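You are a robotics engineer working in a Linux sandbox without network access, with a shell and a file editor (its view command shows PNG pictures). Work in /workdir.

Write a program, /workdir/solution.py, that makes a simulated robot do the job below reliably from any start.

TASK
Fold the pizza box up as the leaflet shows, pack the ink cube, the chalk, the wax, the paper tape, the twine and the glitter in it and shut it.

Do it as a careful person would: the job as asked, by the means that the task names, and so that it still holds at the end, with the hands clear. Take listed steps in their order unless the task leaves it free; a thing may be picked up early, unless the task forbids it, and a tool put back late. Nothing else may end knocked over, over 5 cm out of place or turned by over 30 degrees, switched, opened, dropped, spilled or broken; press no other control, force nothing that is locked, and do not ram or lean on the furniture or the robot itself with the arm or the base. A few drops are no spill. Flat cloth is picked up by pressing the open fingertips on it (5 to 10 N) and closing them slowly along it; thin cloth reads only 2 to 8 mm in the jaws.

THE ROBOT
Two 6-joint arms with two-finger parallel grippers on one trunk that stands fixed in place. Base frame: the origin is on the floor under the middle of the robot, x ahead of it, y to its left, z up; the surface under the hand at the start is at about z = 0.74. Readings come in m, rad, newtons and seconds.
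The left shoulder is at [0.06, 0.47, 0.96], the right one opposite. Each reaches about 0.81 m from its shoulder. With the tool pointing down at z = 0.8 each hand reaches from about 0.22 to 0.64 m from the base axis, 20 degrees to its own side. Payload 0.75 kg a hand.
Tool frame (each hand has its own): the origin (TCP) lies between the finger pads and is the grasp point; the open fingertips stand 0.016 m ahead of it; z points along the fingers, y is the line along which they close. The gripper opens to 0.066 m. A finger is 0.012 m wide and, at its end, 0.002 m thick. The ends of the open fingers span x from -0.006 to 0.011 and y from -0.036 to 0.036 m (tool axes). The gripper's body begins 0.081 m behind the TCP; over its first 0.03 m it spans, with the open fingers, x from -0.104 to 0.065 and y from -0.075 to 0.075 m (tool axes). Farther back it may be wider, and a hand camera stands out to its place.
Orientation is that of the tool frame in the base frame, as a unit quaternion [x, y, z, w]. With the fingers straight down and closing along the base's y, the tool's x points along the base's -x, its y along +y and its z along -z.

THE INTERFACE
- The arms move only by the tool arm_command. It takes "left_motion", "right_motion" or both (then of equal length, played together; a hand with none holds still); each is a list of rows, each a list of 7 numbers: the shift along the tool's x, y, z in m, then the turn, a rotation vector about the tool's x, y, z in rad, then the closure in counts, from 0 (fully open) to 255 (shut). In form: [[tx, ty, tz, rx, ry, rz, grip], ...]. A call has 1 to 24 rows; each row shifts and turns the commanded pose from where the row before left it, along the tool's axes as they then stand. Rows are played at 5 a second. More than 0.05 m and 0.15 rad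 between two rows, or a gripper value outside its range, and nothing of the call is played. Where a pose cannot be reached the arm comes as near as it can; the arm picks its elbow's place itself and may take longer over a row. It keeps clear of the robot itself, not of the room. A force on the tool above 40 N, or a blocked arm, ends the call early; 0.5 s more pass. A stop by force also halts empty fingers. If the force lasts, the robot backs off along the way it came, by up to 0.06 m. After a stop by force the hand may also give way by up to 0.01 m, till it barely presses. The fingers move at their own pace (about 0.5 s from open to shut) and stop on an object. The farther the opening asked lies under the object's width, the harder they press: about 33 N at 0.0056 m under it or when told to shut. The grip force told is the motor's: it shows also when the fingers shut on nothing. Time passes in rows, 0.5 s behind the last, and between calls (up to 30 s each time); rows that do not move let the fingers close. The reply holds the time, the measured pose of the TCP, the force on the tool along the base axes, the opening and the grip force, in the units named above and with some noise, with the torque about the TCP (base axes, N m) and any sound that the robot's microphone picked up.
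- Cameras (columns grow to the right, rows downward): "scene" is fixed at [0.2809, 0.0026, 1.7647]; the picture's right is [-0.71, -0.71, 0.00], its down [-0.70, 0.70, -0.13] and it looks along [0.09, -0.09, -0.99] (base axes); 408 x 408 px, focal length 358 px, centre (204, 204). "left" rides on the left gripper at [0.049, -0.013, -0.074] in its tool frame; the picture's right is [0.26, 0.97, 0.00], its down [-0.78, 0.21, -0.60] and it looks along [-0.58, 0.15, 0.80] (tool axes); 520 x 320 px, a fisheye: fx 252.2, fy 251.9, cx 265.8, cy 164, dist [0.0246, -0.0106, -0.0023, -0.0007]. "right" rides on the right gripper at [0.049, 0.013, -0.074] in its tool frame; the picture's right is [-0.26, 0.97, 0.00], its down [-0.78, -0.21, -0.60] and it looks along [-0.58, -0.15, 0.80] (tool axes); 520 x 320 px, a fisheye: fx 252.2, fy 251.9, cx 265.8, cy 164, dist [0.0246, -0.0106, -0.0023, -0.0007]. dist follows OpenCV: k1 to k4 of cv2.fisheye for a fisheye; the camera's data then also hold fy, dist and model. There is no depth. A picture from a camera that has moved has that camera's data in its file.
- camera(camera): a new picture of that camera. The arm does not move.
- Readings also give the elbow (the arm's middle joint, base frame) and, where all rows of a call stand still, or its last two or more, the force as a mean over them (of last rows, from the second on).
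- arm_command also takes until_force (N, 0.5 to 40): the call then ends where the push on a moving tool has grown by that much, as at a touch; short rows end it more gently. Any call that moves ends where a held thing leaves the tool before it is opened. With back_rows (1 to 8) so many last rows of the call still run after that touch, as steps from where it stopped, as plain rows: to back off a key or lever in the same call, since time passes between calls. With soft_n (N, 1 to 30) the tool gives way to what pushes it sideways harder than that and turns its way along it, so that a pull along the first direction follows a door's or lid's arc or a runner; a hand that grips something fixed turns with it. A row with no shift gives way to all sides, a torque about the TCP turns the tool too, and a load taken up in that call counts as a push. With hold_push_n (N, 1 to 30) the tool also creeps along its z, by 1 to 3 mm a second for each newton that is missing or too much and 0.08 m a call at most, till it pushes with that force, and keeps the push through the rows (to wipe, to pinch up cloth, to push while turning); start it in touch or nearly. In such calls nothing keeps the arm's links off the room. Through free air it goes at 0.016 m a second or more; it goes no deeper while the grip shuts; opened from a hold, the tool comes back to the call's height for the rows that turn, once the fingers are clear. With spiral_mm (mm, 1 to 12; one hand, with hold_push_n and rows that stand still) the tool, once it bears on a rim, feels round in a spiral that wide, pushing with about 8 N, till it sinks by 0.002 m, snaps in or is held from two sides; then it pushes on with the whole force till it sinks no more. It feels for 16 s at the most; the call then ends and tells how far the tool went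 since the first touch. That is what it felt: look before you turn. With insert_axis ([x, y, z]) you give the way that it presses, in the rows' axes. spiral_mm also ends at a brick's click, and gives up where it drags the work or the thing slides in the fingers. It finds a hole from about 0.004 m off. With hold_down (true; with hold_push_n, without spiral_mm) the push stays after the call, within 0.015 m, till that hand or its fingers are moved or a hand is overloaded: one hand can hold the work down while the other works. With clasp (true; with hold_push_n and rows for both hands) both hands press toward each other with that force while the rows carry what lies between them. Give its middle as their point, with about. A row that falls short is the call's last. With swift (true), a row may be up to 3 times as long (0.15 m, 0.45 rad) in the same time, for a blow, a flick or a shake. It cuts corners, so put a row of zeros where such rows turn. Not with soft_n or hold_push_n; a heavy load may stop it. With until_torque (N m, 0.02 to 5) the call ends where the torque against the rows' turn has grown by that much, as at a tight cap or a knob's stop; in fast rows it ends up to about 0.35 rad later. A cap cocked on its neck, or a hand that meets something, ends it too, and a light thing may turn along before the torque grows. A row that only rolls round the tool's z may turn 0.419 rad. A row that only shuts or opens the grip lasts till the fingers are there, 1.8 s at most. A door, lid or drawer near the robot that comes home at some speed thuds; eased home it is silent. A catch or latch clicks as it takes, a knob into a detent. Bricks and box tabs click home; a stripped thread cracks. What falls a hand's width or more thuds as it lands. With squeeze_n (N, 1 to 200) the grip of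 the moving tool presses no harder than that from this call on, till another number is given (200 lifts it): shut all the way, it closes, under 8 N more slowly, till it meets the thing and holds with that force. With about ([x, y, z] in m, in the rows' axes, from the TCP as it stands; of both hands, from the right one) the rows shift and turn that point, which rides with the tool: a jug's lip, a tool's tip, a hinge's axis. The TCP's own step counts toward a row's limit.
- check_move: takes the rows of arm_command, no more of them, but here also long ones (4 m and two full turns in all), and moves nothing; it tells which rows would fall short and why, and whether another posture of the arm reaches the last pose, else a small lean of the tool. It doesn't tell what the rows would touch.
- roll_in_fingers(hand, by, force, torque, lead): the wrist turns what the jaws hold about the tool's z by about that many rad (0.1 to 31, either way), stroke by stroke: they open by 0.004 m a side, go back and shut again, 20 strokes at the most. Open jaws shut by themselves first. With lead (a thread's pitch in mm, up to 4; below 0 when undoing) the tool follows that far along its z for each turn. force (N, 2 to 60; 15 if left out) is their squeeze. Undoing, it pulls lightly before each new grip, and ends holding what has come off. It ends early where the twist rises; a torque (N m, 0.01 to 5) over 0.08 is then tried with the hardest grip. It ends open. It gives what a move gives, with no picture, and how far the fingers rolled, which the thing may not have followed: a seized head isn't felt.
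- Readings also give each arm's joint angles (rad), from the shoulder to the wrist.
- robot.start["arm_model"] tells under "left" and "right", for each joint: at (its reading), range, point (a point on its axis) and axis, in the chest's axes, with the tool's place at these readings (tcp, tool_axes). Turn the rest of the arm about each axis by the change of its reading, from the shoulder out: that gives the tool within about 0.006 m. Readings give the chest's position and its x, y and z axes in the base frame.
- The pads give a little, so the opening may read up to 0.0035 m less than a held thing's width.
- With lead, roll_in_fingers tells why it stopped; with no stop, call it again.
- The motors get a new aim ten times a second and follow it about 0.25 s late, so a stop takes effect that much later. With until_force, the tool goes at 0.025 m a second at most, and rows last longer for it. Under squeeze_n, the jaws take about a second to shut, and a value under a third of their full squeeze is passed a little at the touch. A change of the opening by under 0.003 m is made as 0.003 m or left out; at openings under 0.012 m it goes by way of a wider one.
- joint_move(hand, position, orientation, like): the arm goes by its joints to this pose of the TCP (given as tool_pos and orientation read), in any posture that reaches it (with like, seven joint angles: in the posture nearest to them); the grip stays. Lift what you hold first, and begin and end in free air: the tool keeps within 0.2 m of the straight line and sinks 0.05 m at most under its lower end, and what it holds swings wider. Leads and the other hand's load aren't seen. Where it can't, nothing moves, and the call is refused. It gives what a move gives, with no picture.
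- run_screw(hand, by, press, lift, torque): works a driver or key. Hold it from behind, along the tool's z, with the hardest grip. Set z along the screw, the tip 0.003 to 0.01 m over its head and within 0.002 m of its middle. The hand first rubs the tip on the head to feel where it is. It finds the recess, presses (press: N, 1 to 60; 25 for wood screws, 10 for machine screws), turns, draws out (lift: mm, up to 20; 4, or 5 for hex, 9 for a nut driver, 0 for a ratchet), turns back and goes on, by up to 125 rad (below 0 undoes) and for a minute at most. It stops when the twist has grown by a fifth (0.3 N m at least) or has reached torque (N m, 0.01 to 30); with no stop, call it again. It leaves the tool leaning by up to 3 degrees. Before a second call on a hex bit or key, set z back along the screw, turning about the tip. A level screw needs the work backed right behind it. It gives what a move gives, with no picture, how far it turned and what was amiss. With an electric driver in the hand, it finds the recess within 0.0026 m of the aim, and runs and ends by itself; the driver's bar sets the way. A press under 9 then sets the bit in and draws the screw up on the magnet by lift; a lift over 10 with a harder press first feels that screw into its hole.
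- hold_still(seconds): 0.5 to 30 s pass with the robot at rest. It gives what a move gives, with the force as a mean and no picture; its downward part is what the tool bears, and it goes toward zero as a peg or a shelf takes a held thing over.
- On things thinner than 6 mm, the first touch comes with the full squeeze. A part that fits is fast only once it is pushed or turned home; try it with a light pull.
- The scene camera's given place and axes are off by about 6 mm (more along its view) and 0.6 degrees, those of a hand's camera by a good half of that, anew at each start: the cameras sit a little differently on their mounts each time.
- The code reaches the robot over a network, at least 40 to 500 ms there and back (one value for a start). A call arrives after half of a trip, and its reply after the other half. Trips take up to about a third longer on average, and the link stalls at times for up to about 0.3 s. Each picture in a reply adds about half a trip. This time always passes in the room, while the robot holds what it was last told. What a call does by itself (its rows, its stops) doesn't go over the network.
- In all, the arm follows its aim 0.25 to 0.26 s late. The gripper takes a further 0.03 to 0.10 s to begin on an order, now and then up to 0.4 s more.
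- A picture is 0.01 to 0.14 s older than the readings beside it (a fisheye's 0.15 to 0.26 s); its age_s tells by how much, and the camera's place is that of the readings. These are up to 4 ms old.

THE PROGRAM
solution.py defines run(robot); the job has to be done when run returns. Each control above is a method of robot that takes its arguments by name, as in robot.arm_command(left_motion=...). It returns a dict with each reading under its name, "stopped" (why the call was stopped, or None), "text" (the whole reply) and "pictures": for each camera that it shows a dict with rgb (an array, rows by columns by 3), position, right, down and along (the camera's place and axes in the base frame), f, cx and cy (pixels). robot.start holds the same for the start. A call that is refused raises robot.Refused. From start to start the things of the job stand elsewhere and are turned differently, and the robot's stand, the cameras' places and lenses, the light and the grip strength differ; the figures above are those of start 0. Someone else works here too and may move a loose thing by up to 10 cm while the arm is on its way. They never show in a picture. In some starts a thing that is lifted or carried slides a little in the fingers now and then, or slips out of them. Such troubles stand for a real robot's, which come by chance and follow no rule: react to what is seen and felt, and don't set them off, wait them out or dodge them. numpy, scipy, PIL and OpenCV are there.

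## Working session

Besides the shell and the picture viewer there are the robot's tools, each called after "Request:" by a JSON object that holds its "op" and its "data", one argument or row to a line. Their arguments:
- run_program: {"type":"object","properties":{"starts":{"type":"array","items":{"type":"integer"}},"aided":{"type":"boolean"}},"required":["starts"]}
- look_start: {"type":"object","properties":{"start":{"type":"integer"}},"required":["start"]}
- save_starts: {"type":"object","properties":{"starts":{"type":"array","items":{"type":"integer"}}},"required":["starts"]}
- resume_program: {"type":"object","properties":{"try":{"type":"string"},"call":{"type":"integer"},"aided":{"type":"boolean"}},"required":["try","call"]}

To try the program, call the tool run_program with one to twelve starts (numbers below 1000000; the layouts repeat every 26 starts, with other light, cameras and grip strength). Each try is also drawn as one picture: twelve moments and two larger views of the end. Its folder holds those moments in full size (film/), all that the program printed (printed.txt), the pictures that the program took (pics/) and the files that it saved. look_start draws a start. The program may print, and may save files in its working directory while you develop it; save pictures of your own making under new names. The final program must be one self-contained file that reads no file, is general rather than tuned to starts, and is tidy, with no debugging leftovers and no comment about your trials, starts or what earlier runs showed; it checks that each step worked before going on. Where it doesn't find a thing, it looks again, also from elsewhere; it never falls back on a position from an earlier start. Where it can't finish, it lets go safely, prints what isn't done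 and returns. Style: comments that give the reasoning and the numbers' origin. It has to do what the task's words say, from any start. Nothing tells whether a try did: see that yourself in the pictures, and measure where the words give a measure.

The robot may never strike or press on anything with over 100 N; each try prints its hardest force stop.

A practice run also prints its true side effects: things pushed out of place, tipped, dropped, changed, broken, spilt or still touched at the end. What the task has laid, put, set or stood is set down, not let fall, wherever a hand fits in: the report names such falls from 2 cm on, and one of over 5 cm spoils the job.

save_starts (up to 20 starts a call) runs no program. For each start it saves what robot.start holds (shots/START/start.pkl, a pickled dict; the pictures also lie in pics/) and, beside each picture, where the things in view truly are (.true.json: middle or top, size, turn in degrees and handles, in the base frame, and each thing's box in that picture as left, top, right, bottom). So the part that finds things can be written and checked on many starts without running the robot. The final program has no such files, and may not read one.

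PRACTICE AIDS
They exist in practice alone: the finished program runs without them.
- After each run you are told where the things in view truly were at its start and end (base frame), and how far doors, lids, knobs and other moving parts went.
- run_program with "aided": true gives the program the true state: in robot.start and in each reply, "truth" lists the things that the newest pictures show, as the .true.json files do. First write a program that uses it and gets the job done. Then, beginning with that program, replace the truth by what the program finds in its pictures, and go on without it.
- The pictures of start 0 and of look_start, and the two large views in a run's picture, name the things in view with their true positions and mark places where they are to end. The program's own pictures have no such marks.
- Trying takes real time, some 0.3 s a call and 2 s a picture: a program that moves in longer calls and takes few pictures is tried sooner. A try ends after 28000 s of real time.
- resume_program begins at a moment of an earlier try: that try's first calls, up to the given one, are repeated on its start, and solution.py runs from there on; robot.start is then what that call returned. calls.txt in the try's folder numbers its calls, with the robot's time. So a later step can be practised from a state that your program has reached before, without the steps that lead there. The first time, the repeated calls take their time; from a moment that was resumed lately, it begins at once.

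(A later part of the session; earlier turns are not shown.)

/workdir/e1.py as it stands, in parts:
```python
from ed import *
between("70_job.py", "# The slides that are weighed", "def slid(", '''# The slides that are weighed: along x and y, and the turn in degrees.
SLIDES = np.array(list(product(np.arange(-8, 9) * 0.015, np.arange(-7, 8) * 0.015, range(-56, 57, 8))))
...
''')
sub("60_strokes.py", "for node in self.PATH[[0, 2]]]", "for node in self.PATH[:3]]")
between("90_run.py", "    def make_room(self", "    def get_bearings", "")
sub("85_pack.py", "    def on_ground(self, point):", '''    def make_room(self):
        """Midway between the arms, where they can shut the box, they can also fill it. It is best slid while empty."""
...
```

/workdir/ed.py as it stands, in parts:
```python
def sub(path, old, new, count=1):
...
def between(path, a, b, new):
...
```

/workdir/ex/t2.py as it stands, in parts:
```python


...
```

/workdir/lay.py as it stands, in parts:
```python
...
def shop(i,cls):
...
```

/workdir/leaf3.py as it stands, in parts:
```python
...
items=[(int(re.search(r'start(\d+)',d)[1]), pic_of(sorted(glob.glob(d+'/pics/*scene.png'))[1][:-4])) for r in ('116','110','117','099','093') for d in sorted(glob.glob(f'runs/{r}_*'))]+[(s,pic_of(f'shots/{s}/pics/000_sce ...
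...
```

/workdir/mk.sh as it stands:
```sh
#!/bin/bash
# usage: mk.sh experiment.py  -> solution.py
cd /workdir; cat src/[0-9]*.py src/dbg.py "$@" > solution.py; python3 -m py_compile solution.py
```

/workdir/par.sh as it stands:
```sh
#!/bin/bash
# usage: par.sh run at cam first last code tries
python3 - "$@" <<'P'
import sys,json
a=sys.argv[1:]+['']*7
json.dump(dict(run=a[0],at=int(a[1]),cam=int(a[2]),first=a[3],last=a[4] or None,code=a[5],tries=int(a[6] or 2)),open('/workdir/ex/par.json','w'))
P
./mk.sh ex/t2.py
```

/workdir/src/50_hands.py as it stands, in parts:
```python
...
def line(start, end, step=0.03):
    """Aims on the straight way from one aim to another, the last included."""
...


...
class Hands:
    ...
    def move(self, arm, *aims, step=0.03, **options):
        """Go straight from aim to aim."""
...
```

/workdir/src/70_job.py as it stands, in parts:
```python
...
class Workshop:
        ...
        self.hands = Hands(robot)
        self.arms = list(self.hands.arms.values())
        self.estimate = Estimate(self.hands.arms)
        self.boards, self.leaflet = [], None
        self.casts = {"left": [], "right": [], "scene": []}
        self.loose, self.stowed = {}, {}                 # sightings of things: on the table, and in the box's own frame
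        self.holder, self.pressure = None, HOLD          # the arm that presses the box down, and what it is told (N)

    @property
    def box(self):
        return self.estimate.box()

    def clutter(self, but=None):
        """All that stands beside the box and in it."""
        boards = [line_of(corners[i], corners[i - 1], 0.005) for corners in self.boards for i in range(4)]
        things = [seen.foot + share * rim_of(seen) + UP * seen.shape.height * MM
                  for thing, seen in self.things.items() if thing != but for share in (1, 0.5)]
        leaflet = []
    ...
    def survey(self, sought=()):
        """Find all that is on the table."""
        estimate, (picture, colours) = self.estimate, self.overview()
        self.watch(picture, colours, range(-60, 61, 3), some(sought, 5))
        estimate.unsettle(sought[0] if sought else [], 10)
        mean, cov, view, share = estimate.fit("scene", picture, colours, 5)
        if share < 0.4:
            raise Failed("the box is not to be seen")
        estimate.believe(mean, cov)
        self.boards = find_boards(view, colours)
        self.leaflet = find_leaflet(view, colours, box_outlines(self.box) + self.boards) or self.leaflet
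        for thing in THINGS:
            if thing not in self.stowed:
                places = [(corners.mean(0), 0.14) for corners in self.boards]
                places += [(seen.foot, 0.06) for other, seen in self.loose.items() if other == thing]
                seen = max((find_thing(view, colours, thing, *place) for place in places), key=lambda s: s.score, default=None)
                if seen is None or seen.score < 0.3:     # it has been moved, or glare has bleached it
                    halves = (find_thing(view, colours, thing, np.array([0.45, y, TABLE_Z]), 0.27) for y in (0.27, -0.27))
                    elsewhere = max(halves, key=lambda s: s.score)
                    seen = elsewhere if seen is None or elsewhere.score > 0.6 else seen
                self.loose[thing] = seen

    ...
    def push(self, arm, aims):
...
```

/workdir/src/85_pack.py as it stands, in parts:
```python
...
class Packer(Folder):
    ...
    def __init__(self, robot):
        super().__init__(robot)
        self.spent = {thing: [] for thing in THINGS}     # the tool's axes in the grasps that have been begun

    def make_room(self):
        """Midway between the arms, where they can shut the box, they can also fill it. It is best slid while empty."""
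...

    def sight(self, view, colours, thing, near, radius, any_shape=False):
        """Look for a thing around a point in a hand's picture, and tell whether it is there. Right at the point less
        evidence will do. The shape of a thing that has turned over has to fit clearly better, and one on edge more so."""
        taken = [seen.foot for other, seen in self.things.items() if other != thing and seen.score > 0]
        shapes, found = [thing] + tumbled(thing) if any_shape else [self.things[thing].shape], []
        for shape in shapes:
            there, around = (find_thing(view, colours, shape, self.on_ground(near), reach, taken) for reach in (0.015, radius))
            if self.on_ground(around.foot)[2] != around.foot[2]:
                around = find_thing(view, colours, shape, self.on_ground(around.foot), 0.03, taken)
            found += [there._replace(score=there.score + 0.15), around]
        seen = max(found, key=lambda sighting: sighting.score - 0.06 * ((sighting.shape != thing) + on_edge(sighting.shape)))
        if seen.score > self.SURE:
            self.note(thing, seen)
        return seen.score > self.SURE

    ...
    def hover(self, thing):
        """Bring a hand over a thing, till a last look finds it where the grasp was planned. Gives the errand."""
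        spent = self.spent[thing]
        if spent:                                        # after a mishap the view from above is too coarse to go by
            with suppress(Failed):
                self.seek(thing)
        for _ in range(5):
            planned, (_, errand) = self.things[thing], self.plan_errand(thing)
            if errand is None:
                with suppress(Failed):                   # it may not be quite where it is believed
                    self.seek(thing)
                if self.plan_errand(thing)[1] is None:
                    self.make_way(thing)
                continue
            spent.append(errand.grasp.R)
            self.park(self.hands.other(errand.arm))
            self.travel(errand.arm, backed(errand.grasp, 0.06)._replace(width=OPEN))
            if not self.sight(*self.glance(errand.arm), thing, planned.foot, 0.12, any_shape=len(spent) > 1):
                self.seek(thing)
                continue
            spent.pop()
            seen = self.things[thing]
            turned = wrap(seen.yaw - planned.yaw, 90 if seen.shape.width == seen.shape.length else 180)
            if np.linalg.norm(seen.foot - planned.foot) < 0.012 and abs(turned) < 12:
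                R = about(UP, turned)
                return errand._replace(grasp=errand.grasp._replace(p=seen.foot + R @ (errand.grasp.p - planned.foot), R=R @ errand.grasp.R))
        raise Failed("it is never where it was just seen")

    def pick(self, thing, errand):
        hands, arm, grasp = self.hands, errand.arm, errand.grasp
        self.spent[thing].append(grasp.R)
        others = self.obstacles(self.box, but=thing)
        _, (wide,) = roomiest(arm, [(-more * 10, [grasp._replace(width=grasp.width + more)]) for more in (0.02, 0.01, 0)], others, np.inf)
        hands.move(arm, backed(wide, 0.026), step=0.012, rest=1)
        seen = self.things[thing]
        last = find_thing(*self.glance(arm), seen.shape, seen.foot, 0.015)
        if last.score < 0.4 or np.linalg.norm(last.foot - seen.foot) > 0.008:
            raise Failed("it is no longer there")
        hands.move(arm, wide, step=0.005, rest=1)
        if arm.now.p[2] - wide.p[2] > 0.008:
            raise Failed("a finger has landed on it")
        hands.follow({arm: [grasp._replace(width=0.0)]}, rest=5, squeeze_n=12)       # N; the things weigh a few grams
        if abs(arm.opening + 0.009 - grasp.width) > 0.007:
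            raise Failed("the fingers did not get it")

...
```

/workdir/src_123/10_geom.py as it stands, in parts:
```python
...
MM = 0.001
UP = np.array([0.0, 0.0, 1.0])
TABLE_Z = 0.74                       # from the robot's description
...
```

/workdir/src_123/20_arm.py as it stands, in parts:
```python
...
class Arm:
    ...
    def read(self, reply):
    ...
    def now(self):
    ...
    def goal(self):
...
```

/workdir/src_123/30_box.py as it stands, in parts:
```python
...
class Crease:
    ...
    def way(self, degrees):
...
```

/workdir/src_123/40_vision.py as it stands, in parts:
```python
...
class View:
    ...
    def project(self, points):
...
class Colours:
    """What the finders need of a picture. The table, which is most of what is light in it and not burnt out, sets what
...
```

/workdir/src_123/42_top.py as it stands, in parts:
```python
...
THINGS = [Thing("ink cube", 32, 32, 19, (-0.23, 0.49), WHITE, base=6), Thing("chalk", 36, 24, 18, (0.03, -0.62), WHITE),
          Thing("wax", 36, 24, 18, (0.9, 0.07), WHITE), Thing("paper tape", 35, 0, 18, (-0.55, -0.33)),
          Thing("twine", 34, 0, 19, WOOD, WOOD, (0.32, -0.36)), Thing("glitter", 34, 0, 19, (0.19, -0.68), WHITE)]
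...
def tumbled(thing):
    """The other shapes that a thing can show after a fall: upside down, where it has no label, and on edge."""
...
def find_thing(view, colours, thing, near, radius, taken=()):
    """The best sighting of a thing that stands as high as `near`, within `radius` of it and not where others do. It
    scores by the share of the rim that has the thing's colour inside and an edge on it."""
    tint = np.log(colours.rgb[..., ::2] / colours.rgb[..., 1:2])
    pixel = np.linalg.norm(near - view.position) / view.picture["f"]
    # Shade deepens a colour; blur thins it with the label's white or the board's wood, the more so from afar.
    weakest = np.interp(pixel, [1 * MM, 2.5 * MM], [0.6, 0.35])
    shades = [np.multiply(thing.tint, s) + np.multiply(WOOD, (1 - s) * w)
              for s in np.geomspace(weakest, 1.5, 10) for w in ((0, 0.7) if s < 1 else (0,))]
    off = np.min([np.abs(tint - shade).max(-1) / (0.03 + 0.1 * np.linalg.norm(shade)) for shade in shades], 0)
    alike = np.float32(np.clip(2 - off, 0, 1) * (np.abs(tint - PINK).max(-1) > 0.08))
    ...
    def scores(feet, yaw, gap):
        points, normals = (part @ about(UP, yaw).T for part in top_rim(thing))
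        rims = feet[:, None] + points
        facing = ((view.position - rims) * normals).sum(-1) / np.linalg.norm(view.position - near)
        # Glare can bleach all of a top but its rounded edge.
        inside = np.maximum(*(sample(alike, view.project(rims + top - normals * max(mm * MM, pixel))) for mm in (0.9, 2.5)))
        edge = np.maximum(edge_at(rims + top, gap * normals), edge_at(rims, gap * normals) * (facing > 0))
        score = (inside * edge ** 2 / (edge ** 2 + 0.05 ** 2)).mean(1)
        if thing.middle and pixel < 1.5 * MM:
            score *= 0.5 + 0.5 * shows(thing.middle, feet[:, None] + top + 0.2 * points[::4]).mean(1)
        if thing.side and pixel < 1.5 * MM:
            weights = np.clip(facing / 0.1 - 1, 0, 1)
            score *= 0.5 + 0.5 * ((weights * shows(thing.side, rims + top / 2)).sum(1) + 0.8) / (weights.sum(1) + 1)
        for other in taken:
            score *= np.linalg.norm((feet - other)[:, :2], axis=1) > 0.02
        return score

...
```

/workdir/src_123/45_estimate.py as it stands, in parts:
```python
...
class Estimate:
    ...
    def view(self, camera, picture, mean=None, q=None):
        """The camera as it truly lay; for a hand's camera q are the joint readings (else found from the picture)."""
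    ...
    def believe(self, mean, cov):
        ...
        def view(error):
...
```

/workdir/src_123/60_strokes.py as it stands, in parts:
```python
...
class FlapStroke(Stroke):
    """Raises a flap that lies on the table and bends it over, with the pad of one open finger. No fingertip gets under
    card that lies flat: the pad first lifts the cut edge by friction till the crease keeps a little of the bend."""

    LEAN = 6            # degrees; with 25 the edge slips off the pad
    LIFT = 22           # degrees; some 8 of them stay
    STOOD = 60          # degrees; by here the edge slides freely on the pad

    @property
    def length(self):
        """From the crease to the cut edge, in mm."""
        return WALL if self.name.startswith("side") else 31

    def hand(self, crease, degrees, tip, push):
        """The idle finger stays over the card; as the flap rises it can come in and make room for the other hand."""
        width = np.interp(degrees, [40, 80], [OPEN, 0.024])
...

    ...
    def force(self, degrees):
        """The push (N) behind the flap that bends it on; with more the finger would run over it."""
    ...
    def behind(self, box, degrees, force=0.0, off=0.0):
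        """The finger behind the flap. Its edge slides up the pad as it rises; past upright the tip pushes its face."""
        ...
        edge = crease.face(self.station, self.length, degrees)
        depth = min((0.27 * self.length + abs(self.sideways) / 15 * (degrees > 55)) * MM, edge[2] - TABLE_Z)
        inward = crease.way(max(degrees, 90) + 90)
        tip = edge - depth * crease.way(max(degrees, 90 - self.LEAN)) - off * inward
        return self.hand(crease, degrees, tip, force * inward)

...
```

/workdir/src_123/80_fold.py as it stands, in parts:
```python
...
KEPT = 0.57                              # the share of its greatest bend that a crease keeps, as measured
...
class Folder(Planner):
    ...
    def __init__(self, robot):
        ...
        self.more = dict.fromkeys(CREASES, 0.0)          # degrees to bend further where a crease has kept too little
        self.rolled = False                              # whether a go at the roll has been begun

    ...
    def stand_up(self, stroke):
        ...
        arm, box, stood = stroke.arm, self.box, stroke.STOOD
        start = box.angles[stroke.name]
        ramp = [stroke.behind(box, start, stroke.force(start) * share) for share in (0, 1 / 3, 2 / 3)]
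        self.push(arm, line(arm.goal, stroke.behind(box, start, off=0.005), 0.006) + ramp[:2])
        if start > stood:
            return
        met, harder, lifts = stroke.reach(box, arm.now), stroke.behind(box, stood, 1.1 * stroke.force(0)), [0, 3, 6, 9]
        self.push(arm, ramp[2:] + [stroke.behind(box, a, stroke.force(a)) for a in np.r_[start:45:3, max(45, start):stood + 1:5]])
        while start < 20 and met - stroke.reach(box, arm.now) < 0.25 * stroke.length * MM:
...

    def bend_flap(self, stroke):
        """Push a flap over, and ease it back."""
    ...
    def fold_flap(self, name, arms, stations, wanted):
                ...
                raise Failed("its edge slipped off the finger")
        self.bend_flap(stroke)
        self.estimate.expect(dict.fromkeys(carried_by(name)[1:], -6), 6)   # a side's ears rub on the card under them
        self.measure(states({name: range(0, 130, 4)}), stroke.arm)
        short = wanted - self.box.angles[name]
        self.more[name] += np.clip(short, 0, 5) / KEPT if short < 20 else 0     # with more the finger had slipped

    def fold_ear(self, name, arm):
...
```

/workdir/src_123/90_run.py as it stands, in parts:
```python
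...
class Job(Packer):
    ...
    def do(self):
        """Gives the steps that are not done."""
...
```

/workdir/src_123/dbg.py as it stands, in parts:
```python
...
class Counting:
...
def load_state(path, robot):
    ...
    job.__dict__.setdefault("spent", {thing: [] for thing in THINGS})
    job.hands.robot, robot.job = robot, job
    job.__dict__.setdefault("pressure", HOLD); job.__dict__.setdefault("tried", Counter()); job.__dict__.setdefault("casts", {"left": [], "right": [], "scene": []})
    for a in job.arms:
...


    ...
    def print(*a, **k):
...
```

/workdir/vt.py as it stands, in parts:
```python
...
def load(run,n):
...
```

```bash
cd /workdir; cp -r src src_125; python3 - <<'P'
from ed import *
# --- flap stroke: make up for a hand that stands high, and go deeper after a slip
sub('60_strokes.py','''    STOOD = 60          # degrees; by here the edge slides freely on the pad
''','''    STOOD = 60          # degrees; by here the edge slides freely on the pad
    deeper = 0          # mm more than usual that the fingertip keeps below the edge
    high = 0.0          # m that the hand has been found to stand over its aim
''')
sub('60_strokes.py','''        depth = min((0.27 * self.length + abs(self.sideways) / 15 * (degrees > 55)) * MM, edge[2] - TABLE_Z)
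        inward = crease.way(max(degrees, 90) + 90)
        tip = edge - depth * crease.way(max(degrees, 90 - self.LEAN)) - off * inward
''','''        depth = min((0.27 * self.length + self.deeper + abs(self.sideways) / 15 * (degrees > 55)) * MM, edge[2] - TABLE_Z)
        inward = crease.way(max(degrees, 90) + 90)
        tip = edge - depth * crease.way(max(degrees, 90 - self.LEAN)) - off * inward - self.high * UP
''')
sub('80_fold.py','''        ramp = [stroke.behind(box, start, stroke.force(start) * share) for share in (0, 1 / 3, 2 / 3)]
        self.push(arm, line(arm.goal, stroke.behind(box, start, off=0.005), 0.006) + ramp[:2])
        if start > stood:
            return
''','''
        def ramp(*shares):
            return [stroke.behind(box, start, stroke.force(start) * share) for share in shares]

        self.push(arm, line(arm.goal, stroke.behind(box, start, off=0.005), 0.006) + ramp(0, 1 / 3))
        # An arm that sags less than reckoned would run over the edge. Up to 2 mm may be the table's doing.
        stroke.high = np.clip(arm.now.p[2] - arm.goal.p[2] - 0.002, 0, 0.007)
        if start > stood:
            return
''')
sub('80_fold.py','''self.push(arm, ramp[2:] + [stroke''','''self.push(arm, ramp(2 / 3) + [stroke''')
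sub('80_fold.py','''        self.rolled = False  ''','''        self.slips = Counter()                           # how often the finger has come off each flap
        self.rolled = False  ''')
sub('80_fold.py','''        self.bend_flap(stroke)
''','''        stroke.deeper = min(2.5 * self.slips[name], 5)
        self.bend_flap(stroke)
''')
sub('80_fold.py','''        self.more[name] += np.clip(short, 0, 5) / KEPT if short < 20 else 0     # with more the finger had slipped
''','''        if short < 20:
            self.more[name] += np.clip(short, 0, 5) / KEPT
        else:
            self.slips[name] += 1
''')

# --- things: no two in one place, judged along the line of sight
sub('42_top.py','''    """The best sighting of a thing that stands as high as `near`, within `radius` of it and not where others do. It
    scores by the share of the rim that has the thing's colour inside and an edge on it."""''',
'''    """The best sighting of a thing that stands as high as `near`, within `radius` of it and not in line with the
    sightings `taken`. It scores by the share of the rim that has the thing's colour inside and an edge on it."""''')
sub('42_top.py','''        for other in taken:
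            score *= np.linalg.norm((feet - other)[:, :2], axis=1) > 0.02
''','''        rays = feet + top - view.position
        for other in taken:
            aside = np.cross(rays, other.foot + other.shape.height * MM * UP - view.position)
            score *= np.linalg.norm(aside, axis=1) > 0.022 * np.linalg.norm(rays, axis=1)
''')
between('70_job.py','''        for thing in THINGS:
            if thing not in self.stowed:''','''    @property
    def things(self):''','''        found, taken = {thing: self.spot(view, colours, thing) for thing in THINGS if thing not in self.stowed}, []
        for thing in sorted(found, key=lambda thing: -found[thing].score):       # from afar the two yellow ones look alike
            if any(np.linalg.norm(found[thing].foot - other.foot) < 0.025 for other in taken):
                found[thing] = self.spot(view, colours, thing, taken)
            taken.append(found[thing])
        self.loose.update(found)

    def spot(self, view, colours, thing, taken=()):
        """The likeliest place of a thing in a picture from above: on a board, where it was last, or else anywhere."""
        def best(places):
            return max((find_thing(view, colours, thing, *place, taken) for place in places), key=lambda seen: seen.score, default=None)

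        seen = best([(corners.mean(0), 0.14) for corners in self.boards] + [(old.foot, 0.06) for other, old in self.loose.items() if other == thing])
        if seen is None or seen.score < 0.3:             # it has been moved, or glare has bleached it
            elsewhere = best([(np.array([0.45, y, TABLE_Z]), 0.27) for y in (0.27, -0.27)])
            return elsewhere if seen is None or elsewhere.score > 0.6 else seen
        return seen

''')
P
sed -n '/def survey/,/def note/p' src/70_job.py; cat ed.py
```

```text
    def survey(self, sought=()):
        """Find all that is on the table."""
        estimate, (picture, colours) = self.estimate, self.overview()
        self.watch(picture, colours, range(-60, 61, 3), some(sought, 5))
        estimate.unsettle(sought[0] if sought else [], 10)
        mean, cov, view, share = estimate.fit("scene", picture, colours, 5)
        if share < 0.4:
            raise Failed("the box is not to be seen")
        estimate.believe(mean, cov)
        self.boards = find_boards(view, colours)
        self.leaflet = find_leaflet(view, colours, box_outlines(self.box) + self.boards) or self.leaflet
        found, taken = {thing: self.spot(view, colours, thing) for thing in THINGS if thing not in self.stowed}, []
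        for thing in sorted(found, key=lambda thing: -found[thing].score):       # from afar the two yellow ones look alike
            if any(np.linalg.norm(found[thing].foot - other.foot) < 0.025 for other in taken):
                found[thing] = self.spot(view, colours, thing, taken)
            taken.append(found[thing])
        self.loose.update(found)

    def spot(self, view, colours, thing, taken=()):
        """The likeliest place of a thing in a picture from above: on a board, where it was last, or else anywhere."""
        def best(places):
            return max((find_thing(view, colours, thing, *place, taken) for place in places), key=lambda seen: seen.score, default=None)

        seen = best([(corners.mean(0), 0.14) for corners in self.boards] + [(old.foot, 0.06) for other, old in self.loose.items() if other == thing])
        if seen is None or seen.score < 0.3:             # it has been moved, or glare has bleached it
            elsewhere = best([(np.array([0.45, y, TABLE_Z]), 0.27) for y in (0.27, -0.27)])
            return elsewhere if seen is None or elsewhere.score > 0.6 else seen
        return seen

    @property
    def things(self):
        """Where each thing is believed to be. Those in the box move with it."""
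        box = self.box
        return {**self.loose, **{thing: seen._replace(foot=box.at(*seen.foot), yaw=seen.yaw + box.yaw) for thing, seen in self.stowed.items()}}

    def note(self, thing, seen):
def sub(path, old, new, count=1):
    path = "/workdir/src/" + path
    s = open(path).read()
    assert s.count(old) >= 1, (path, old[:70])
    open(path, "w").write(s.replace(old, new, count))
def between(path, a, b, new):
    path = "/workdir/src/" + path
    s = open(path).read()
    i = s.index(a); j = s.index(b, i) if b else len(s)
    open(path, "w").write(s[:i] + new + s[j:])
```

```bash
cd /workdir; python3 - <<'P'
from ed import *
between('85_pack.py','''    def sight(self, view''','''        for shape in shapes:''','''    def rivals(self, view, colours, thing):
        """The sightings of the other things. One made from above may be of this very thing, which then fits it better."""
        def fit(shape, seen):
            return find_thing(view, colours, shape, seen.foot, 0.015).score

        return [seen for other, seen in self.things.items() if other != thing and seen.score > 0
                and (other in self.stowed or fit(seen.shape, seen) >= fit(thing, seen))]

    def sight(self, view, colours, thing, near, radius, any_shape=False):
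        """Look for a thing around a point in a hand's picture, and tell whether it is there. Right at the point less
        evidence will do. Once the fingers have been at it, it may have turned over; such a shape has to fit clearly
        better, and one on edge more so."""
        taken, found = self.rivals(view, colours, thing), []
        shapes = [thing] + tumbled(thing) if any_shape and thing in self.handled else [self.things[thing].shape]
''')
sub('85_pack.py','''that have been begun
''','''that have been begun
        self.handled = set()                             # the things that the fingers have come down to
''')
sub('85_pack.py','''planned.foot, 0.12, any_shape=len(spent) > 1):''','''planned.foot, 0.12, any_shape=True):''')
sub('85_pack.py','''        hands.move(arm, wide, step=0.005, rest=1)
''','''        self.handled.add(thing)
        hands.move(arm, wide, step=0.005, rest=1)
''')
sub('dbg.py','''    job.hands.robot, robot.job = robot, job
''','''    job.__dict__.setdefault("handled", set()); job.__dict__.setdefault("slips", Counter())
    job.hands.robot, robot.job = robot, job
''')
P
export OMP_NUM_THREADS=1 OPENBLAS_NUM_THREADS=1
cat > t43.py <<'P'
# cross scores of each thing's shape on the other things, in hand pictures
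from lay import *
import sys,collections
out=collections.defaultdict(list)
for run in sys.argv[1:]:
    W=shop(int(run.split('start')[1])%26,Job); E=W.estimate
    casts={"left":[],"right":[],"scene":[]}; n=0
    for f in sorted(glob.glob(f'runs/{run}/cam*.pkl')):
        cam,pic,known,truth,mean,cov=pickle.load(open(f,'rb'))
        C=Colours(pic,casts[cam])
        if cam=='scene': continue
        E.believe(mean,cov); v=E.view(cam,pic)
        for t in THINGS:
            if t.name in truth and t.name in ('chalk','glitter'):
                tr=truth[t.name]; near=np.array([*tr[:2],tr[2]-t.height*MM/2])
                uv=v.project(np.array(tr[:3]))
                if not(150<uv[0]<370 and 40<uv[1]<200) or np.linalg.norm(near-v.position)>0.25: continue
                own=find_thing(v,C,t,near,0.02)
                if own.score<0.6: continue
                o=THINGS[5] if t.name=='chalk' else THINGS[1]
                cross=find_thing(v,C,o,own.foot,0.015).score
                edge=max(find_thing(v,C,s,own.foot,0.06,[own]).score for s in [o]+tumbled(o))
                out[t.name].append((round(own.score,2),round(cross,2),round(edge,2)))
for k,v in out.items():
    v=np.array(v); print(k,len(v),'own min/med',v[:,0].min(),np.median(v[:,0]),'cross max/med',v[:,1].max(),np.median(v[:,1]),'min margin',(v[:,0]-v[:,1]).min().round(2),'beside max',np.sort(v[:,2])[-5:].tolist())
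P
(python3 t43.py 125_start100 125_start98 125_start99 125_start101 > f_a.txt 2>&1 &) ; python3 t43.py 125_start102 125_start103 125_start104 125_start105 125_start89; sleep 5; cat f_a.txt
```

```text
chalk 51 own min/med 0.62 0.98 cross max/med 0.76 0.59 min margin 0.0 beside max [0.9599999785423279, 0.9599999785423279, 0.9599999785423279, 0.9700000286102295, 0.9700000286102295]
glitter 41 own min/med 0.88 0.99 cross max/med 0.69 0.48 min margin 0.27 beside max [0.9900000095367432, 0.9900000095367432, 0.9900000095367432, 1.0, 1.0]
chalk 77 own min/med 0.73 0.97 cross max/med 0.71 0.64 min margin 0.05 beside max [0.9700000286102295, 0.9800000190734863, 0.9900000095367432, 0.9900000095367432, 0.9900000095367432]
glitter 24 own min/med 0.83 0.99 cross max/med 0.61 0.505 min margin 0.22 beside max [0.9900000095367432, 0.9900000095367432, 0.9900000095367432, 1.0, 1.0]
```

```bash
cd /workdir; export OMP_NUM_THREADS=1 OPENBLAS_NUM_THREADS=1
python3 - <<'P'
s=open('t43.py').read()
s=s.replace("""                edge=max(find_thing(v,C,s,own.foot,0.06,[own]).score for s in [o]+tumbled(o))
""","""                if o.name in known and np.linalg.norm(np.array(known[o.name][:2])-tr[:2])<0.15: continue
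                edge=max(find_thing(v,C,s,own.foot,0.06,[own]).score for s in [o]+tumbled(o))
""")
open('t43.py','w').write(s)
P
(python3 t43.py 125_start100 125_start98 125_start99 > f_a.txt 2>&1 &) ; python3 t43.py 125_start102 125_start103 125_start104 ; sleep 8; cat f_a.txt
```

```text
chalk 29 own min/med 0.85 0.98 cross max/med 0.72 0.59 min margin 0.26 beside max [0.47999998927116394, 0.49000000953674316, 0.5, 0.5099999904632568, 0.5299999713897705]
glitter 10 own min/med 0.9 0.99 cross max/med 0.56 0.5 min margin 0.41 beside max [0.3100000023841858, 0.3100000023841858, 0.3100000023841858, 0.3199999928474426, 0.3400000035762787]
```

```bash
cd /workdir; ./par.sh 125_start95 281 0 "left wing" "flap up" "" 3; grep -c . solution.py; grep -n "^== " runs/125_start95/log.txt | tail -3
```

```text
2522
152:== [175] t=415 cpu=54 raise the front wall
199:== [226] t=537 cpu=85 roll the front wall over and lock it
250:== [281] t=659 cpu=112 fold the left wing up
```

```bash
cd /workdir; sleep 10; cat f_a.txt
```

```text
chalk 57 own min/med 0.73 0.97 cross max/med 0.71 0.65 min margin 0.05 beside max [0.44999998807907104, 0.44999998807907104, 0.46000000834465027, 0.47999998927116394, 0.47999998927116394]
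glitter 6 own min/med 0.96 0.99 cross max/med 0.55 0.495 min margin 0.43 beside max [0.2800000011920929, 0.30000001192092896, 0.30000001192092896, 0.3199999928474426, 0.3199999928474426]
```

Request:
{"op": "resume_program", "data": {
  "try": "125_start95",
  "call": 281,
  "aided": true
}}

```text
start 95: the program ran to its end; ended at 1013 s after 170 calls; force stops 0; side effects: kit box lid is still touched; picture: runs/126_start95/film.png
truly, at the start (base frame, m): pizza box middle [0.351, 0.067, 0.742], turned -80.0 degrees; ink cube middle [0.368, 0.248, 0.758], turned -71.0 degrees; pizza box inside top [0.353, 0.067, 0.743], turned -80.0 degrees; chalk middle [0.437, 0.278, 0.757], turned -66.0 degrees; wax middle [0.505, 0.308, 0.757], turned -61.0 degrees; paper tape middle [0.411, -0.283, 0.757], turned -58.0 degrees; twine middle [0.471, -0.237, 0.757], turned -53.0 degrees; glitter middle [0.53, -0.192, 0.757], turned -48.0 degrees; pizza box left side middle [0.332, 0.172, 0.742], turned to -0.0 degrees (shut 90.0, open 0.0); pizza box left back ear middle [0.419, 0.187, 0.742], turned to 0.0 degrees (shut 90.0, open 0.0); first narrow board middle [0.437, 0.278, 0.744], turned -67.0 degrees; pizza box left front ear middle [0.244, 0.156, 0.741], turned to 0.0 degrees (shut 90.0, open 0.0); pizza box back wall middle [0.438, 0.083, 0.742], turned to -0.0 degrees (shut 90.0, open 0.0); pizza box left lid wing middle [0.506, 0.193, 0.741], turned to 0.0 degrees (shut 90.0, open 0.0); pizza box right side middle [0.369, -0.037, 0.742], turned to -0.0 degrees (shut 90.0, open 0.0); pizza box right front ear middle [0.281, -0.053, 0.742], turned to -0.0 degrees (shut 90.0, open 0.0)
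truly, at the end (base frame, m): pizza box middle [0.281, 0.069, 0.742], turned -87.0 degrees; ink cube middle [0.367, 0.248, 0.757], turned -71.0 degrees; chalk middle [0.436, 0.278, 0.757], turned -66.0 degrees; wax middle [0.504, 0.308, 0.757], turned -61.0 degrees; paper tape middle [0.411, -0.283, 0.757], turned -58.0 degrees; twine middle [0.471, -0.237, 0.757], turned -53.0 degrees; glitter middle [0.53, -0.192, 0.757], turned -48.0 degrees; pizza box back wall middle [0.37, 0.073, 0.741], turned to -0.2 degrees (shut 90.0, open 0.0); pizza box lid middle [0.454, 0.077, 0.741], turned to 0.2 degrees (shut 90.0, open 0.0); pizza box lid flap middle [0.524, 0.08, 0.755], turned to 64.2 degrees (shut 90.0, open 0.0); pizza box left back ear middle [0.347, 0.137, 0.761], turned to 83.7 degrees (shut 90.0, open 0.0); pizza box right back ear middle [0.352, 0.008, 0.761], turned to 84.8 degrees (shut 90.0, open 0.0); pizza box left lid wing middle [0.452, 0.158, 0.756], turned to 93.8 degrees (shut 90.0, open 0.0); pizza box right lid wing middle [0.46, -0.003, 0.756], turned to 96.0 degrees (shut 90.0, open 0.0); pizza box left side middle [0.277, 0.156, 0.761], turned to 89.1 degrees (shut 90.0, open 0.0); pizza box right side middle [0.285, -0.018, 0.761], turned to 89.0 degrees (shut 90.0, open 0.0)
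truly, parts that move: pizza box left side turns from 90 (shut) to 0 (open) degrees: -0 at the start, -0 to 152.1 on the way, 89.1 at the end; pizza box left back ear turns from 90 (shut) to 0 (open) degrees: 0 at the start, -50.1 to 150 on the way, 83.7 at the end; pizza box left front ear turns from 90 (shut) to 0 (open) degrees: 0 at the start, -50.1 to 150.9 on the way, 89.5 at the end; pizza box back wall turns from 90 (shut) to 0 (open) degrees: -0 at the start, -0.2 to 0.3 on the way, -0.2 at the end; pizza box left lid wing turns from 90 (shut) to 0 (open) degrees: 0 at the start, 0 to 165.9 on the way, 93.8 at the end; pizza box right side turns from 90 (shut) to 0 (open) degrees: -0 at the start, -0 to 147.3 on the way, 89 at the end; pizza box right front ear turns from 90 (shut) to 0 (open) degrees: -0 at the start, -30.7 to 151.5 on the way, 89.5 at the end; pizza box right back ear turns from 90 (shut) to 0 (open) degrees: 0 at the start, -30.7 to 151.7 on the way, 84.8 at the end
fold the left wing up: not as it should be yet
```

```bash
cd /workdir; grep -E "stand_up|bend_flap|PRINT|plan|lifted" runs/126_start95/log.txt | cut -c1-200
```

```text
[294] plan wing+ left 0.78 st=164 sw=0 flip=1 up= end=167 [282.  27.   1.] [array([164., -32.,   4.])] 5.2s
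[317] lifted 19 LOST be+=84 w+=6 be-=85
      [319] stand_up l [163.  80.   9.] lag [-1.  0.  6.] F [-11.  15.   4.] o 66 r [163. -31.   3.] lag [-0. -2. -1.] F [ 6.  2. 24.] o 0 | be+=84 w+=7 be-=85 [-3.6 -4.2 -0.4]
      [320] stand_up l [146.  50.  29.] lag [-18. -26.  11.] F [ 11. -11.  -6.] o 45 r [163. -31.   3.] lag [-1. -2. -1.] F [ 4. -1. 24.] o 0 | s+=89 be+=84 w+=8 be-=85 [-3.6 -4.2 -0.4]
      [321] bend_flap l [151.  44.  12.] lag [-13.  -8.  -0.] F [-8.  9.  4.] o 24 r [163. -31.   3.] lag [-0. -2. -1.] F [ 0. -2. 26.] o 0 | s+=89 be+=84 w+=8 be-=85 [-3.6 -4.2 -0.4]
      [323] bend_flap l [164.  77.  65.] lag [ 0. -1.  6.] F [ 1. -0. -7.] o 24 r [163. -31.   3.] lag [-0. -2. -1.] F [ 1.  1. 26.] o 0 | be+=84 w+=8 s-=89 be-=85 [-3.6 -4.2 -0.4]
      [324] bend_flap l [166.  76.  68.] lag [ 2. -2.  9.] F [ 6. -6. -5.] o 66 | be+=84 w+=8 s-=89 be-=85 [-3.6 -4.2 -0.4]
PRINT fold the left wing up: not as it should be yet
[336] plan wing+ left 0.77 st=164 sw=0 flip=-1 up= end=167 [281.  25.   1.] [array([164., -32.,   4.])] 0.7s
[357] lifted 20 LOST s+=89 be+=84 w+=40 be-=85
      [359] stand_up l [163.  70.  21.] lag [-1. -3.  7.] F [-8. 11.  3.] o 66 r [163. -32.   3.] lag [-1. -1. -1.] F [-2. -2. 25.] o 0 | s+=89 be+=84 w+=46 be-=85 [-3.7 -2.4  0.4]
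      [360] stand_up l [155.  62.  20.] lag [ -9. -14.   6.] F [ 9. -4. -9.] o 46 r [163. -32.   3.] lag [-1. -1. -1.] F [ 4. -1. 24.] o 0 | s+=89 be+=84 w+=83 be-=85 [-3.7 -2.4  0.4]
      [361] bend_flap l [157.  51.   9.] lag [-7. -2.  0.] F [-11.  13.   7.] o 25 r [163. -32.   3.] lag [-1. -1. -1.] F [ 2. -0. 23.] o 0 | s+=89 be+=84 w+=165 be-=85 [-3.7 -2.4  0.4]
      [363] bend_flap l [164.  76.  62.] lag [-0. -1.  6.] F [ 0. -0. -7.] o 24 r [163. -32.   3.] lag [-1. -2. -1.] F [-4. -3. 26.] o 0 | s+=89 be+=84 w+=94 be-=85 [-3.7 -2.4  0.4]
      [364] bend_flap l [166.  77.  64.] lag [ 2. -1.  8.] F [ 0.  0. -6.] o 66 | be+=84 w+=94 s-=89 be-=85 [-3.7 -2.4  0.4]
[378] plan wing- right 1.10 st=164 sw=30 flip=-1 up= end=167 [311.  38.   1.] [array([184.,  12.,   7.])] 12.8s
[403] lifted 19 LOST be+=84 w+=94 s-=89 be-=85 w-=29
      [405] stand_up r [168. -76.  15.] lag [-0. -0.  1.] F [ -5. -12.   5.] o 66 l [183.  10.   7.] lag [-0.  5. -1.] F [ 2.  3. 26.] o 0 | be+=84 w+=94 s-=89 be-=85 w-=29 [-2.8 -3.5  0.1]
      [406] stand_up r [154. -61.  21.] lag [-14.  15.  -2.] F [10.  9. -9.] o 46 l [182.  10.   7.] lag [-1.  5. -1.] F [ 4.  7. 25.] o 0 | be+=84 w+=94 s-=89 be-=85 w-=86 [-1.8 -4.5  0.1]
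      [407] bend_flap r [160. -48.  12.] lag [-9.  6. -6.] F [ -7. -13.   6.] o 24 l [182.  10.   7.] lag [-1.  5. -1.] F [ 4.  2. 23.] o 0 | be+=84 w+=94 s-=89 be-=85 w-=169 [-1.8 -4.5  0.1]
      [409] bend_flap r [168. -76.  64.] lag [-0.  1. -0.] F [ 2.  2. -6.] o 24 l [182.  10.   7.] lag [-1.  5. -1.] F [-5.  4. 25.] o 0 | be+=84 w+=94 s-=89 be-=85 w-=96 [-2.8 -4.5  0.1]
      [410] bend_flap r [169. -76.  67.] lag [0. 1. 3.] F [ 5.  8. -6.] o 66 | be+=84 w+=94 s-=89 be-=85 w-=96 [-2.8 -4.5  0.1]
[423] plan flap left 1.17 st=25 sw=-30 flip=-1 up= end=112 [282.  71.   1.] [array([122.,   5.,   6.])] 4.0s
[443] lifted 24  flap=10 s+=89 be+=84 w+=94 be-=85 w-=96
      [445] stand_up l [234.  20.   9.] lag [-1. -0.  3.] F [16. -4. -8.] o 66 r [124.   6.   6.] lag [-3. -0. -1.] F [-3.  5. 24.] o 0 | flap=14 s+=89 be+=84 w+=94 be-=85 w-=96 [-2.6 -2.7 -0.6]
      [446] stand_up l [220.  14.  24.] lag [-11.  -6.   3.] F [-5.  8.  4.] o 46 r [124.   6.   6.] lag [-3. -1. -1.] F [-5.  7. 25.] o 0 | flap=80 s+=89 be+=84 w+=94 be-=85 w-=96 [-2.6 -2.7 -0.6]
      [447] bend_flap l [215.  15.  28.] lag [-10.  -6.   2.] F [19. -8. -7.] o 25 r [124.   6.   6.] lag [-3. -0. -1.] F [-4.  4. 24.] o 0 | flap=115 s+=89 be+=84 w+=94 be-=85 w-=96 [-2.6 -2.7 -0.6]
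      [449] bend_flap l [233.  19.  65.] lag [-1. -1.  6.] F [-0.  0. -7.] o 47 r [124.   6.   6.] lag [-3. -0. -1.] F [ 3.  8. 22.] o 0 | flap=64 s+=89 be+=84 w+=94 be-=85 w-=96 [-2.6 -2.7 -0.6]
      [450] bend_flap l [234.  20.  65.] lag [-1. -1.  6.] F [ 2.  0. -6.] o 66 | flap=64 s+=89 be+=84 w+=94 be-=85 w-=96 [-2.6 -2.7 -0.6]
```

```bash
cd /workdir; export OMP_NUM_THREADS=1 OPENBLAS_NUM_THREADS=1; python3 - <<'P'
from ed import *
between('80_fold.py','''        start = box.angles[stroke.name]

        def ramp''','''        if start > stood:''','''        start = box.angles[stroke.name]
        self.push(arm, line(arm.goal, stroke.behind(box, start, off=0.005), 0.006))
        # An arm that sags less than reckoned would run over the edge. The first millimetre may be the table's doing.
        stroke.high = np.clip(arm.now.p[2] - arm.goal.p[2] - 0.001, 0, 0.007)
        ramp = [stroke.behind(box, start, stroke.force(start) * share) for share in (0, 1 / 3, 2 / 3)]
        self.push(arm, [stroke.behind(box, start, off=0.005)] + ramp[:2])
''')
sub('80_fold.py','''self.push(arm, ramp(2 / 3) + [stroke''','''self.push(arm, ramp[2:] + [stroke''')
P
sed -n '/def stand_up/,/def bend_flap/p' src/80_fold.py
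cat > t44.py <<'P'
from lay import *
import sys
class R: n=0; truth={}
def colours_upto(run,n):
    casts={"left":[],"right":[],"scene":[]}
    for f in sorted(glob.glob(f'runs/{run}/cam*.pkl')):
        cam,pic,known,truth,mean,cov=pickle.load(open(f,'rb'))
        C=Colours(pic,casts[cam])
        if int(f[-8:-4])==n: return cam,pic,C,truth,mean,cov
for run,n in [a.split(':') for a in sys.argv[1:]]:
    cam,pic,C,truth,mean,cov=colours_upto(run,int(n))
    if cam=='scene':
        W=shop(int(run.split('start')[1])%26,Job); W.loose={}; W.estimate.believe(mean,cov)
        W.overview=lambda: (pic,C)
        t0=time.process_time(); W.survey()
        print(run,n," ".join(f"{k.name[:5]}:{s.score:.2f}/{np.linalg.norm(s.foot[:2]-truth[k.name][:2])*1000:.0f}" for k,s in W.things.items() if k.name in truth),round(time.process_time()-t0,1))
    else:
        W=load_state(f'runs/{run}/at0500.pkl',R()); W.estimate.believe(mean,cov); t=THINGS[1]
        t0=time.process_time()
        print(run,n,W.sight(W.estimate.view(cam,pic),C,t,W.things[t].foot,0.12,any_shape=True),W.things[t][:3],truth['chalk'],round(time.process_time()-t0,1))
P
(python3 t44.py 125_start100:24 125_start100:457 125_start100:504 125_start100:507 125_start98:24 > f_a.txt 2>&1 &); python3 t44.py 119_start76:24 119_start85:24 117_start65:24 117_start1068:30 117_start57:263 125_start102:24; sleep 5; cat f_a.txt
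```

```text
    def stand_up(self, stroke):
        """Push a flap that stands off the table past the 26 degrees at which its crease resists most."""
        arm, box, stood = stroke.arm, self.box, stroke.STOOD
        start = box.angles[stroke.name]
        self.push(arm, line(arm.goal, stroke.behind(box, start, off=0.005), 0.006))
        # An arm that sags less than reckoned would run over the edge. The first millimetre may be the table's doing.
        stroke.high = np.clip(arm.now.p[2] - arm.goal.p[2] - 0.001, 0, 0.007)
        ramp = [stroke.behind(box, start, stroke.force(start) * share) for share in (0, 1 / 3, 2 / 3)]
        self.push(arm, [stroke.behind(box, start, off=0.005)] + ramp[:2])
        if start > stood:
            return
        met, harder, lifts = stroke.reach(box, arm.now), stroke.behind(box, stood, 1.1 * stroke.force(0)), [0, 3, 6, 9]
        self.push(arm, ramp[2:] + [stroke.behind(box, a, stroke.force(a)) for a in np.r_[start:45:3, max(45, start):stood + 1:5]])
        while start < 20 and met - stroke.reach(box, arm.now) < 0.25 * stroke.length * MM:
            if not lifts:
                raise Failed("it does not give")
            self.push(arm, [harder._replace(push=harder.push + lifts.pop(0) * UP)] * 2)
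        if arm.goal.p[2] - arm.now.p[2] > 0.005:         # friction holds the finger down, where it would jam at the crease
            self.push(arm, [stroke.behind(box, stood, 3)] * 3)

    def bend_flap(self, stroke):
119_start76 24 ink c:0.49/6 chalk:0.81/5 wax:0.81/5 paper:0.97/4 twine:0.90/5 glitt:0.96/6 5.0
119_start85 24 ink c:0.85/8 chalk:0.65/14 wax:0.34/5 paper:0.86/5 twine:0.91/5 glitt:0.93/7 5.2
117_start65 24 ink c:0.83/7 chalk:0.63/20 wax:0.66/6 paper:0.73/6 twine:0.93/7 glitt:0.91/7 5.2Traceback (most recent call last):
  File "/workdir/t44.py", line 11, in <module>
    cam,pic,C,truth,mean,cov=colours_upto(run,int(n))
    ^^^^^^^^^^^^^^^^^^^^^^^^
TypeError: cannot unpack non-iterable NoneType object
```

```bash
cd /workdir; export OMP_NUM_THREADS=1 OPENBLAS_NUM_THREADS=1; sleep 10; cat f_a.txt; python3 t44.py 125_start102:24 2>&1 | tail -3; cat final.sh mk.sh; head -30 fake2.py; cat dry.py | head -30
```

```text
125_start100 24 ink c:0.90/7 chalk:0.94/4 wax:0.80/8 paper:0.65/8 twine:0.91/7 glitt:0.89/7 5.7
125_start100 457 ink c:0.89/7 chalk:0.94/5 wax:0.80/8 paper:0.57/8 twine:0.90/9 glitt:0.89/8 5.3
125_start100 504 True (np.float32(1.1306443), array([0.4, 0.3, 0.7]), np.float64(85.5)) (0.353, 0.309, 0.757, -93.0, 0) 1.9
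125_start100 507 True (np.float32(1.1187984), array([0.4, 0.3, 0.7]), np.float64(87.0)) (0.353, 0.309, 0.757, -93.0, 0) 1.9
125_start98 24 ink c:0.83/4 chalk:0.78/29 wax:0.79/5 paper:0.80/2 twine:0.91/3 glitt:0.86/3 5.9
125_start102 24 ink c:0.52/8 chalk:0.93/5 wax:0.77/6 paper:0.71/4 twine:0.84/4 glitt:0.88/6 5.2
#!/bin/bash
cd /workdir; cat src/[0-9]*.py > solution.py; python3 -m py_compile solution.py; wc solution.py
#!/bin/bash
# usage: mk.sh experiment.py  -> solution.py
cd /workdir; cat src/[0-9]*.py src/dbg.py "$@" > solution.py; python3 -m py_compile solution.py
# after every call in which a hand is low: would a withdraw + parking both work from there?
from fake import *
import copy, random
class Probe(Fake):
    def __init__(s,robot):
        super().__init__(robot); s.probing=False; s.bad=[]; s.count=0
        H=s.hands; follow=H.follow
        def new(paths,*a,**k):
            follow(paths,*a,**k)
            if not s.probing and min(x.goal.p[2] for x in s.arms)<TABLE_Z+0.1 and random.random()<0.12: s.probe(sys._getframe(1))
        H.follow=new
    def probe(s,f):
        while f.f_code.co_name in ("move","push","rub","press"): f=f.f_back
        s.probing=True; s.count+=1
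        keep=[dict(a.__dict__) for a in s.arms], s.holder, s.estimate.mean.copy(), s.estimate.cov.copy()
        try:
            s.hands.start_anew(); s.withdraw(); z=[round((a.goal.p[2]-TABLE_Z)*1000) for a in s.arms]
            if min(z)<95: s.bad.append((f.f_code.co_name,"low",z))
            s.park_both()
        except Failed as e: s.bad.append((f.f_code.co_name,str(e),[s.box.local(a.goal.p).round().tolist() for a in s.arms]))
        for a,d in zip(s.arms,keep[0]): a.__dict__.update(d)
        s.holder=keep[1]; s.estimate.believe(*keep[2:]); s.probing=False
if __name__=="__main__":
  for i in map(int,sys.argv[1:]):
    random.seed(i); W=shop(i,Probe); W.log=""; t0=time.time()
    left=W.do()
    print(i,"left",len(left),"probes",W.count,W.bad,"%.0fs"%(time.time()-t0),flush=True)
from lay import *
class Dry(Planner):
    def slide(self,move):
        self.estimate.loosen(0,0,move); b=self.box; self.log+=" [%.0f %.0f %.0f]"%(b.origin[0]*1000,b.origin[1]*1000,b.yaw)
def dry(i):
    W=shop(i,Dry); W.log="%2d [%.0f %.0f %.0f]"%(i,*W.box.origin[:2]*1000,W.box.yaw); E=W.estimate; t0=time.time(); A=W.arms
    def step(tag,strokes,after):
        try:
            p=W.arrange(strokes); W.log+=" %s%s%.1f"%(tag,p.stroke.arm.name[0].upper(),p.total)
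        except Failed: W.log+=" %s=FAIL"%tag
        for k,v in after.items(): E.expect(k,v,1)
    sides=[(a,FlapStroke.options([a],"side"+a.mark,143,(0,-25,25,-50,50))) for a in A]
    for a,st in sorted(sides,key=lambda p:W.plan(W.box,p[1]).total): step("s",st,{"side"+a.mark:81})
    for a in A:
        for e in ("front ear","back ear"): step(e[0],EarStroke.options([a],e+a.mark,152),{e+a.mark:86})
    step("F",FrontStroke.options(A,"front",88,(0,-15,15)),dict(front=48,top=29,inner=3))
    step("R",RollStroke.options(A),{"front":90,"top":90,"inner":90,"side+":90,"side-":90,"front ear+":90,"front ear-":90})
    for a in A: step("w",FlapStroke.options([a],"wing"+a.mark,165,(184,164,204)),{"wing"+a.mark:95})
    step("fl",FlapStroke.options(A,"flap",110,(0,-25,25,-50,50)),dict(flap=63))
    step("B",BackStroke.options(A,95),dict(back=43))
    W.things={}
    step("L",LidStroke.options(A,"back",90,(0,-20,20)),{})
    print(W.log,"%.0fs"%(time.time()-t0),flush=True)
for i in map(int,sys.argv[1:]): dry(i)
```

```bash
cd /workdir; ./final.sh; python3 -m pyflakes solution.py 2>&1 | head; grep -nEi "truth|debug|trial|pickle|open\(|start [0-9]|earlier run|TODO" solution.py; grep -n "print(" solution.py; awk 'length>150' solution.py | wc -l; sed -n 1,14p solution.py; python3 - <<'P'
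import ast,re,collections
s=open('/workdir/solution.py').read(); t=ast.parse(s)
names=collections.Counter(re.findall(r'[A-Za-z_]\w*',s))
for n in ast.walk(t):
    if isinstance(n,(ast.FunctionDef,ast.ClassDef)) and names[n.name]<2: print('unused',n.name)
    if isinstance(n,ast.Assign):
        for x in ast.walk(n.targets[0]):
            if isinstance(x,ast.Name) and names[x.id]<2: print('unused var',x.id)
P
sed -n '/def fold_flap/,/def fold_ear/p;/def rivals/,/def glance/p' solution.py; cp solution.py solution_127.py; rm -rf src_127; cp -r src src_127
```

```text
  2818  19380 153352 solution.py
python3.13: No module named pyflakes
2796:                print(f"{step.what}: not as it should be yet")
2798:                print(f"{step.what}: {why}")
2818:    print("Not done: " + "; ".join(step.what for step in left) if left else "The box is folded, packed and shut.")
1
"""Folds the pizza box as its leaflet shows, packs the six things in it and shuts it.

The arms are soft, and their readings are some degrees off. So all work is done in one belief about the arms' errors,
the cameras' errors, the box's pose and its fourteen creases, which every picture refines by the edges of the card.

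One hand holds the box down while the other bends a panel. Folded card springs back, so each panel is bent well past
the angle at which it is to stay. For each step the stroke that leaves both hands the most room is picked, and where
none has enough, the box is slid to a better place first. Each step ends with a look at its result; after a mishap the
hands withdraw, everything is found anew and the step is done again.

Lengths are in metres, except places on the blank, which are in millimetres; angles are in degrees, except the joints'.
"""
import re
from collections import Counter, namedtuple
unused var HALF_X
    def fold_flap(self, name, arms, stations, wanted):
        """Bend a side, a wing or the lid's flap so that it comes to rest at about the wanted angle."""
        stroke = self.get_ready(FlapStroke.options(arms, name, wanted / KEPT + self.more[name], stations)).stroke
        if self.box.angles[name] < 13:                   # from above, smaller angles look much like none
            lifted, lost = self.lift_edge(stroke)
            self.estimate.expect({name: 0.6 * max(0, lifted - 11)}, 2)     # the first 11 degrees are elastic
            self.look(stroke.arm, states({name: range(0, 46, 3)}) if lost else ())
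            if lifted < 17 and self.box.angles[name] < 13:
                raise Failed("its edge slipped off the finger")
        stroke.deeper = min(2.5 * self.slips[name], 5)
        self.bend_flap(stroke)
        self.estimate.expect(dict.fromkeys(carried_by(name)[1:], -6), 6)   # a side's ears rub on the card under them
        self.measure(states({name: range(0, 130, 4)}), stroke.arm)
        short = wanted - self.box.angles[name]
        if short < 20:
            self.more[name] += np.clip(short, 0, 5) / KEPT
        else:
            self.slips[name] += 1

    def fold_ear(self, name, arm):
    def rivals(self, view, colours, thing):
        """The sightings of the other things. One made from above may be of this very thing, which then fits it better."""
        def fit(shape, seen):
            return find_thing(view, colours, shape, seen.foot, 0.015).score

        return [seen for other, seen in self.things.items() if other != thing and seen.score > 0
                and (other in self.stowed or fit(seen.shape, seen) >= fit(thing, seen))]

    def sight(self, view, colours, thing, near, radius, any_shape=False):
        """Look for a thing around a point in a hand's picture, and tell whether it is there. Right at the point less
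        evidence will do. Once the fingers have been at it, it may have turned over; such a shape has to fit clearly
        better, and one on edge more so."""
        taken, found = self.rivals(view, colours, thing), []
        shapes = [thing] + tumbled(thing) if any_shape and thing in self.handled else [self.things[thing].shape]
        for shape in shapes:
            there, around = (find_thing(view, colours, shape, self.on_ground(near), reach, taken) for reach in (0.015, radius))
            if self.on_ground(around.foot)[2] != around.foot[2]:
                around = find_thing(view, colours, shape, self.on_ground(around.foot), 0.03, taken)
            found += [there._replace(score=there.score + 0.15), around]
        seen = max(found, key=lambda sighting: sighting.score - 0.06 * ((sighting.shape != thing) + on_edge(sighting.shape)))
        if seen.score > self.SURE:
            self.note(thing, seen)
        return seen.score > self.SURE

    def glance(self, arm):
```

```bash
cd /workdir; grep -n "HALF_X" -B2 -A3 solution.py; awk 'length>150 {print FILENAME": "FNR": "$0}' src/[0-9]*.py
```

```text
431-# Measured from pictures of the flat blank. "+" is the left part of a pair, "-" the right one.
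432-CARD = 3 * MM
433:HALF_X, HALF_Y, WALL = 69.0, 86.5, 39.0
434-
435-
436-def _both(half):
src/70_job.py: 83:         card = Obstacle(np.vstack([self.box.bent(state).standing(carried_by(next(iter(state))) if state else NAMES) for state in ({}, *doubts)]), 0.03, 0.012)
```

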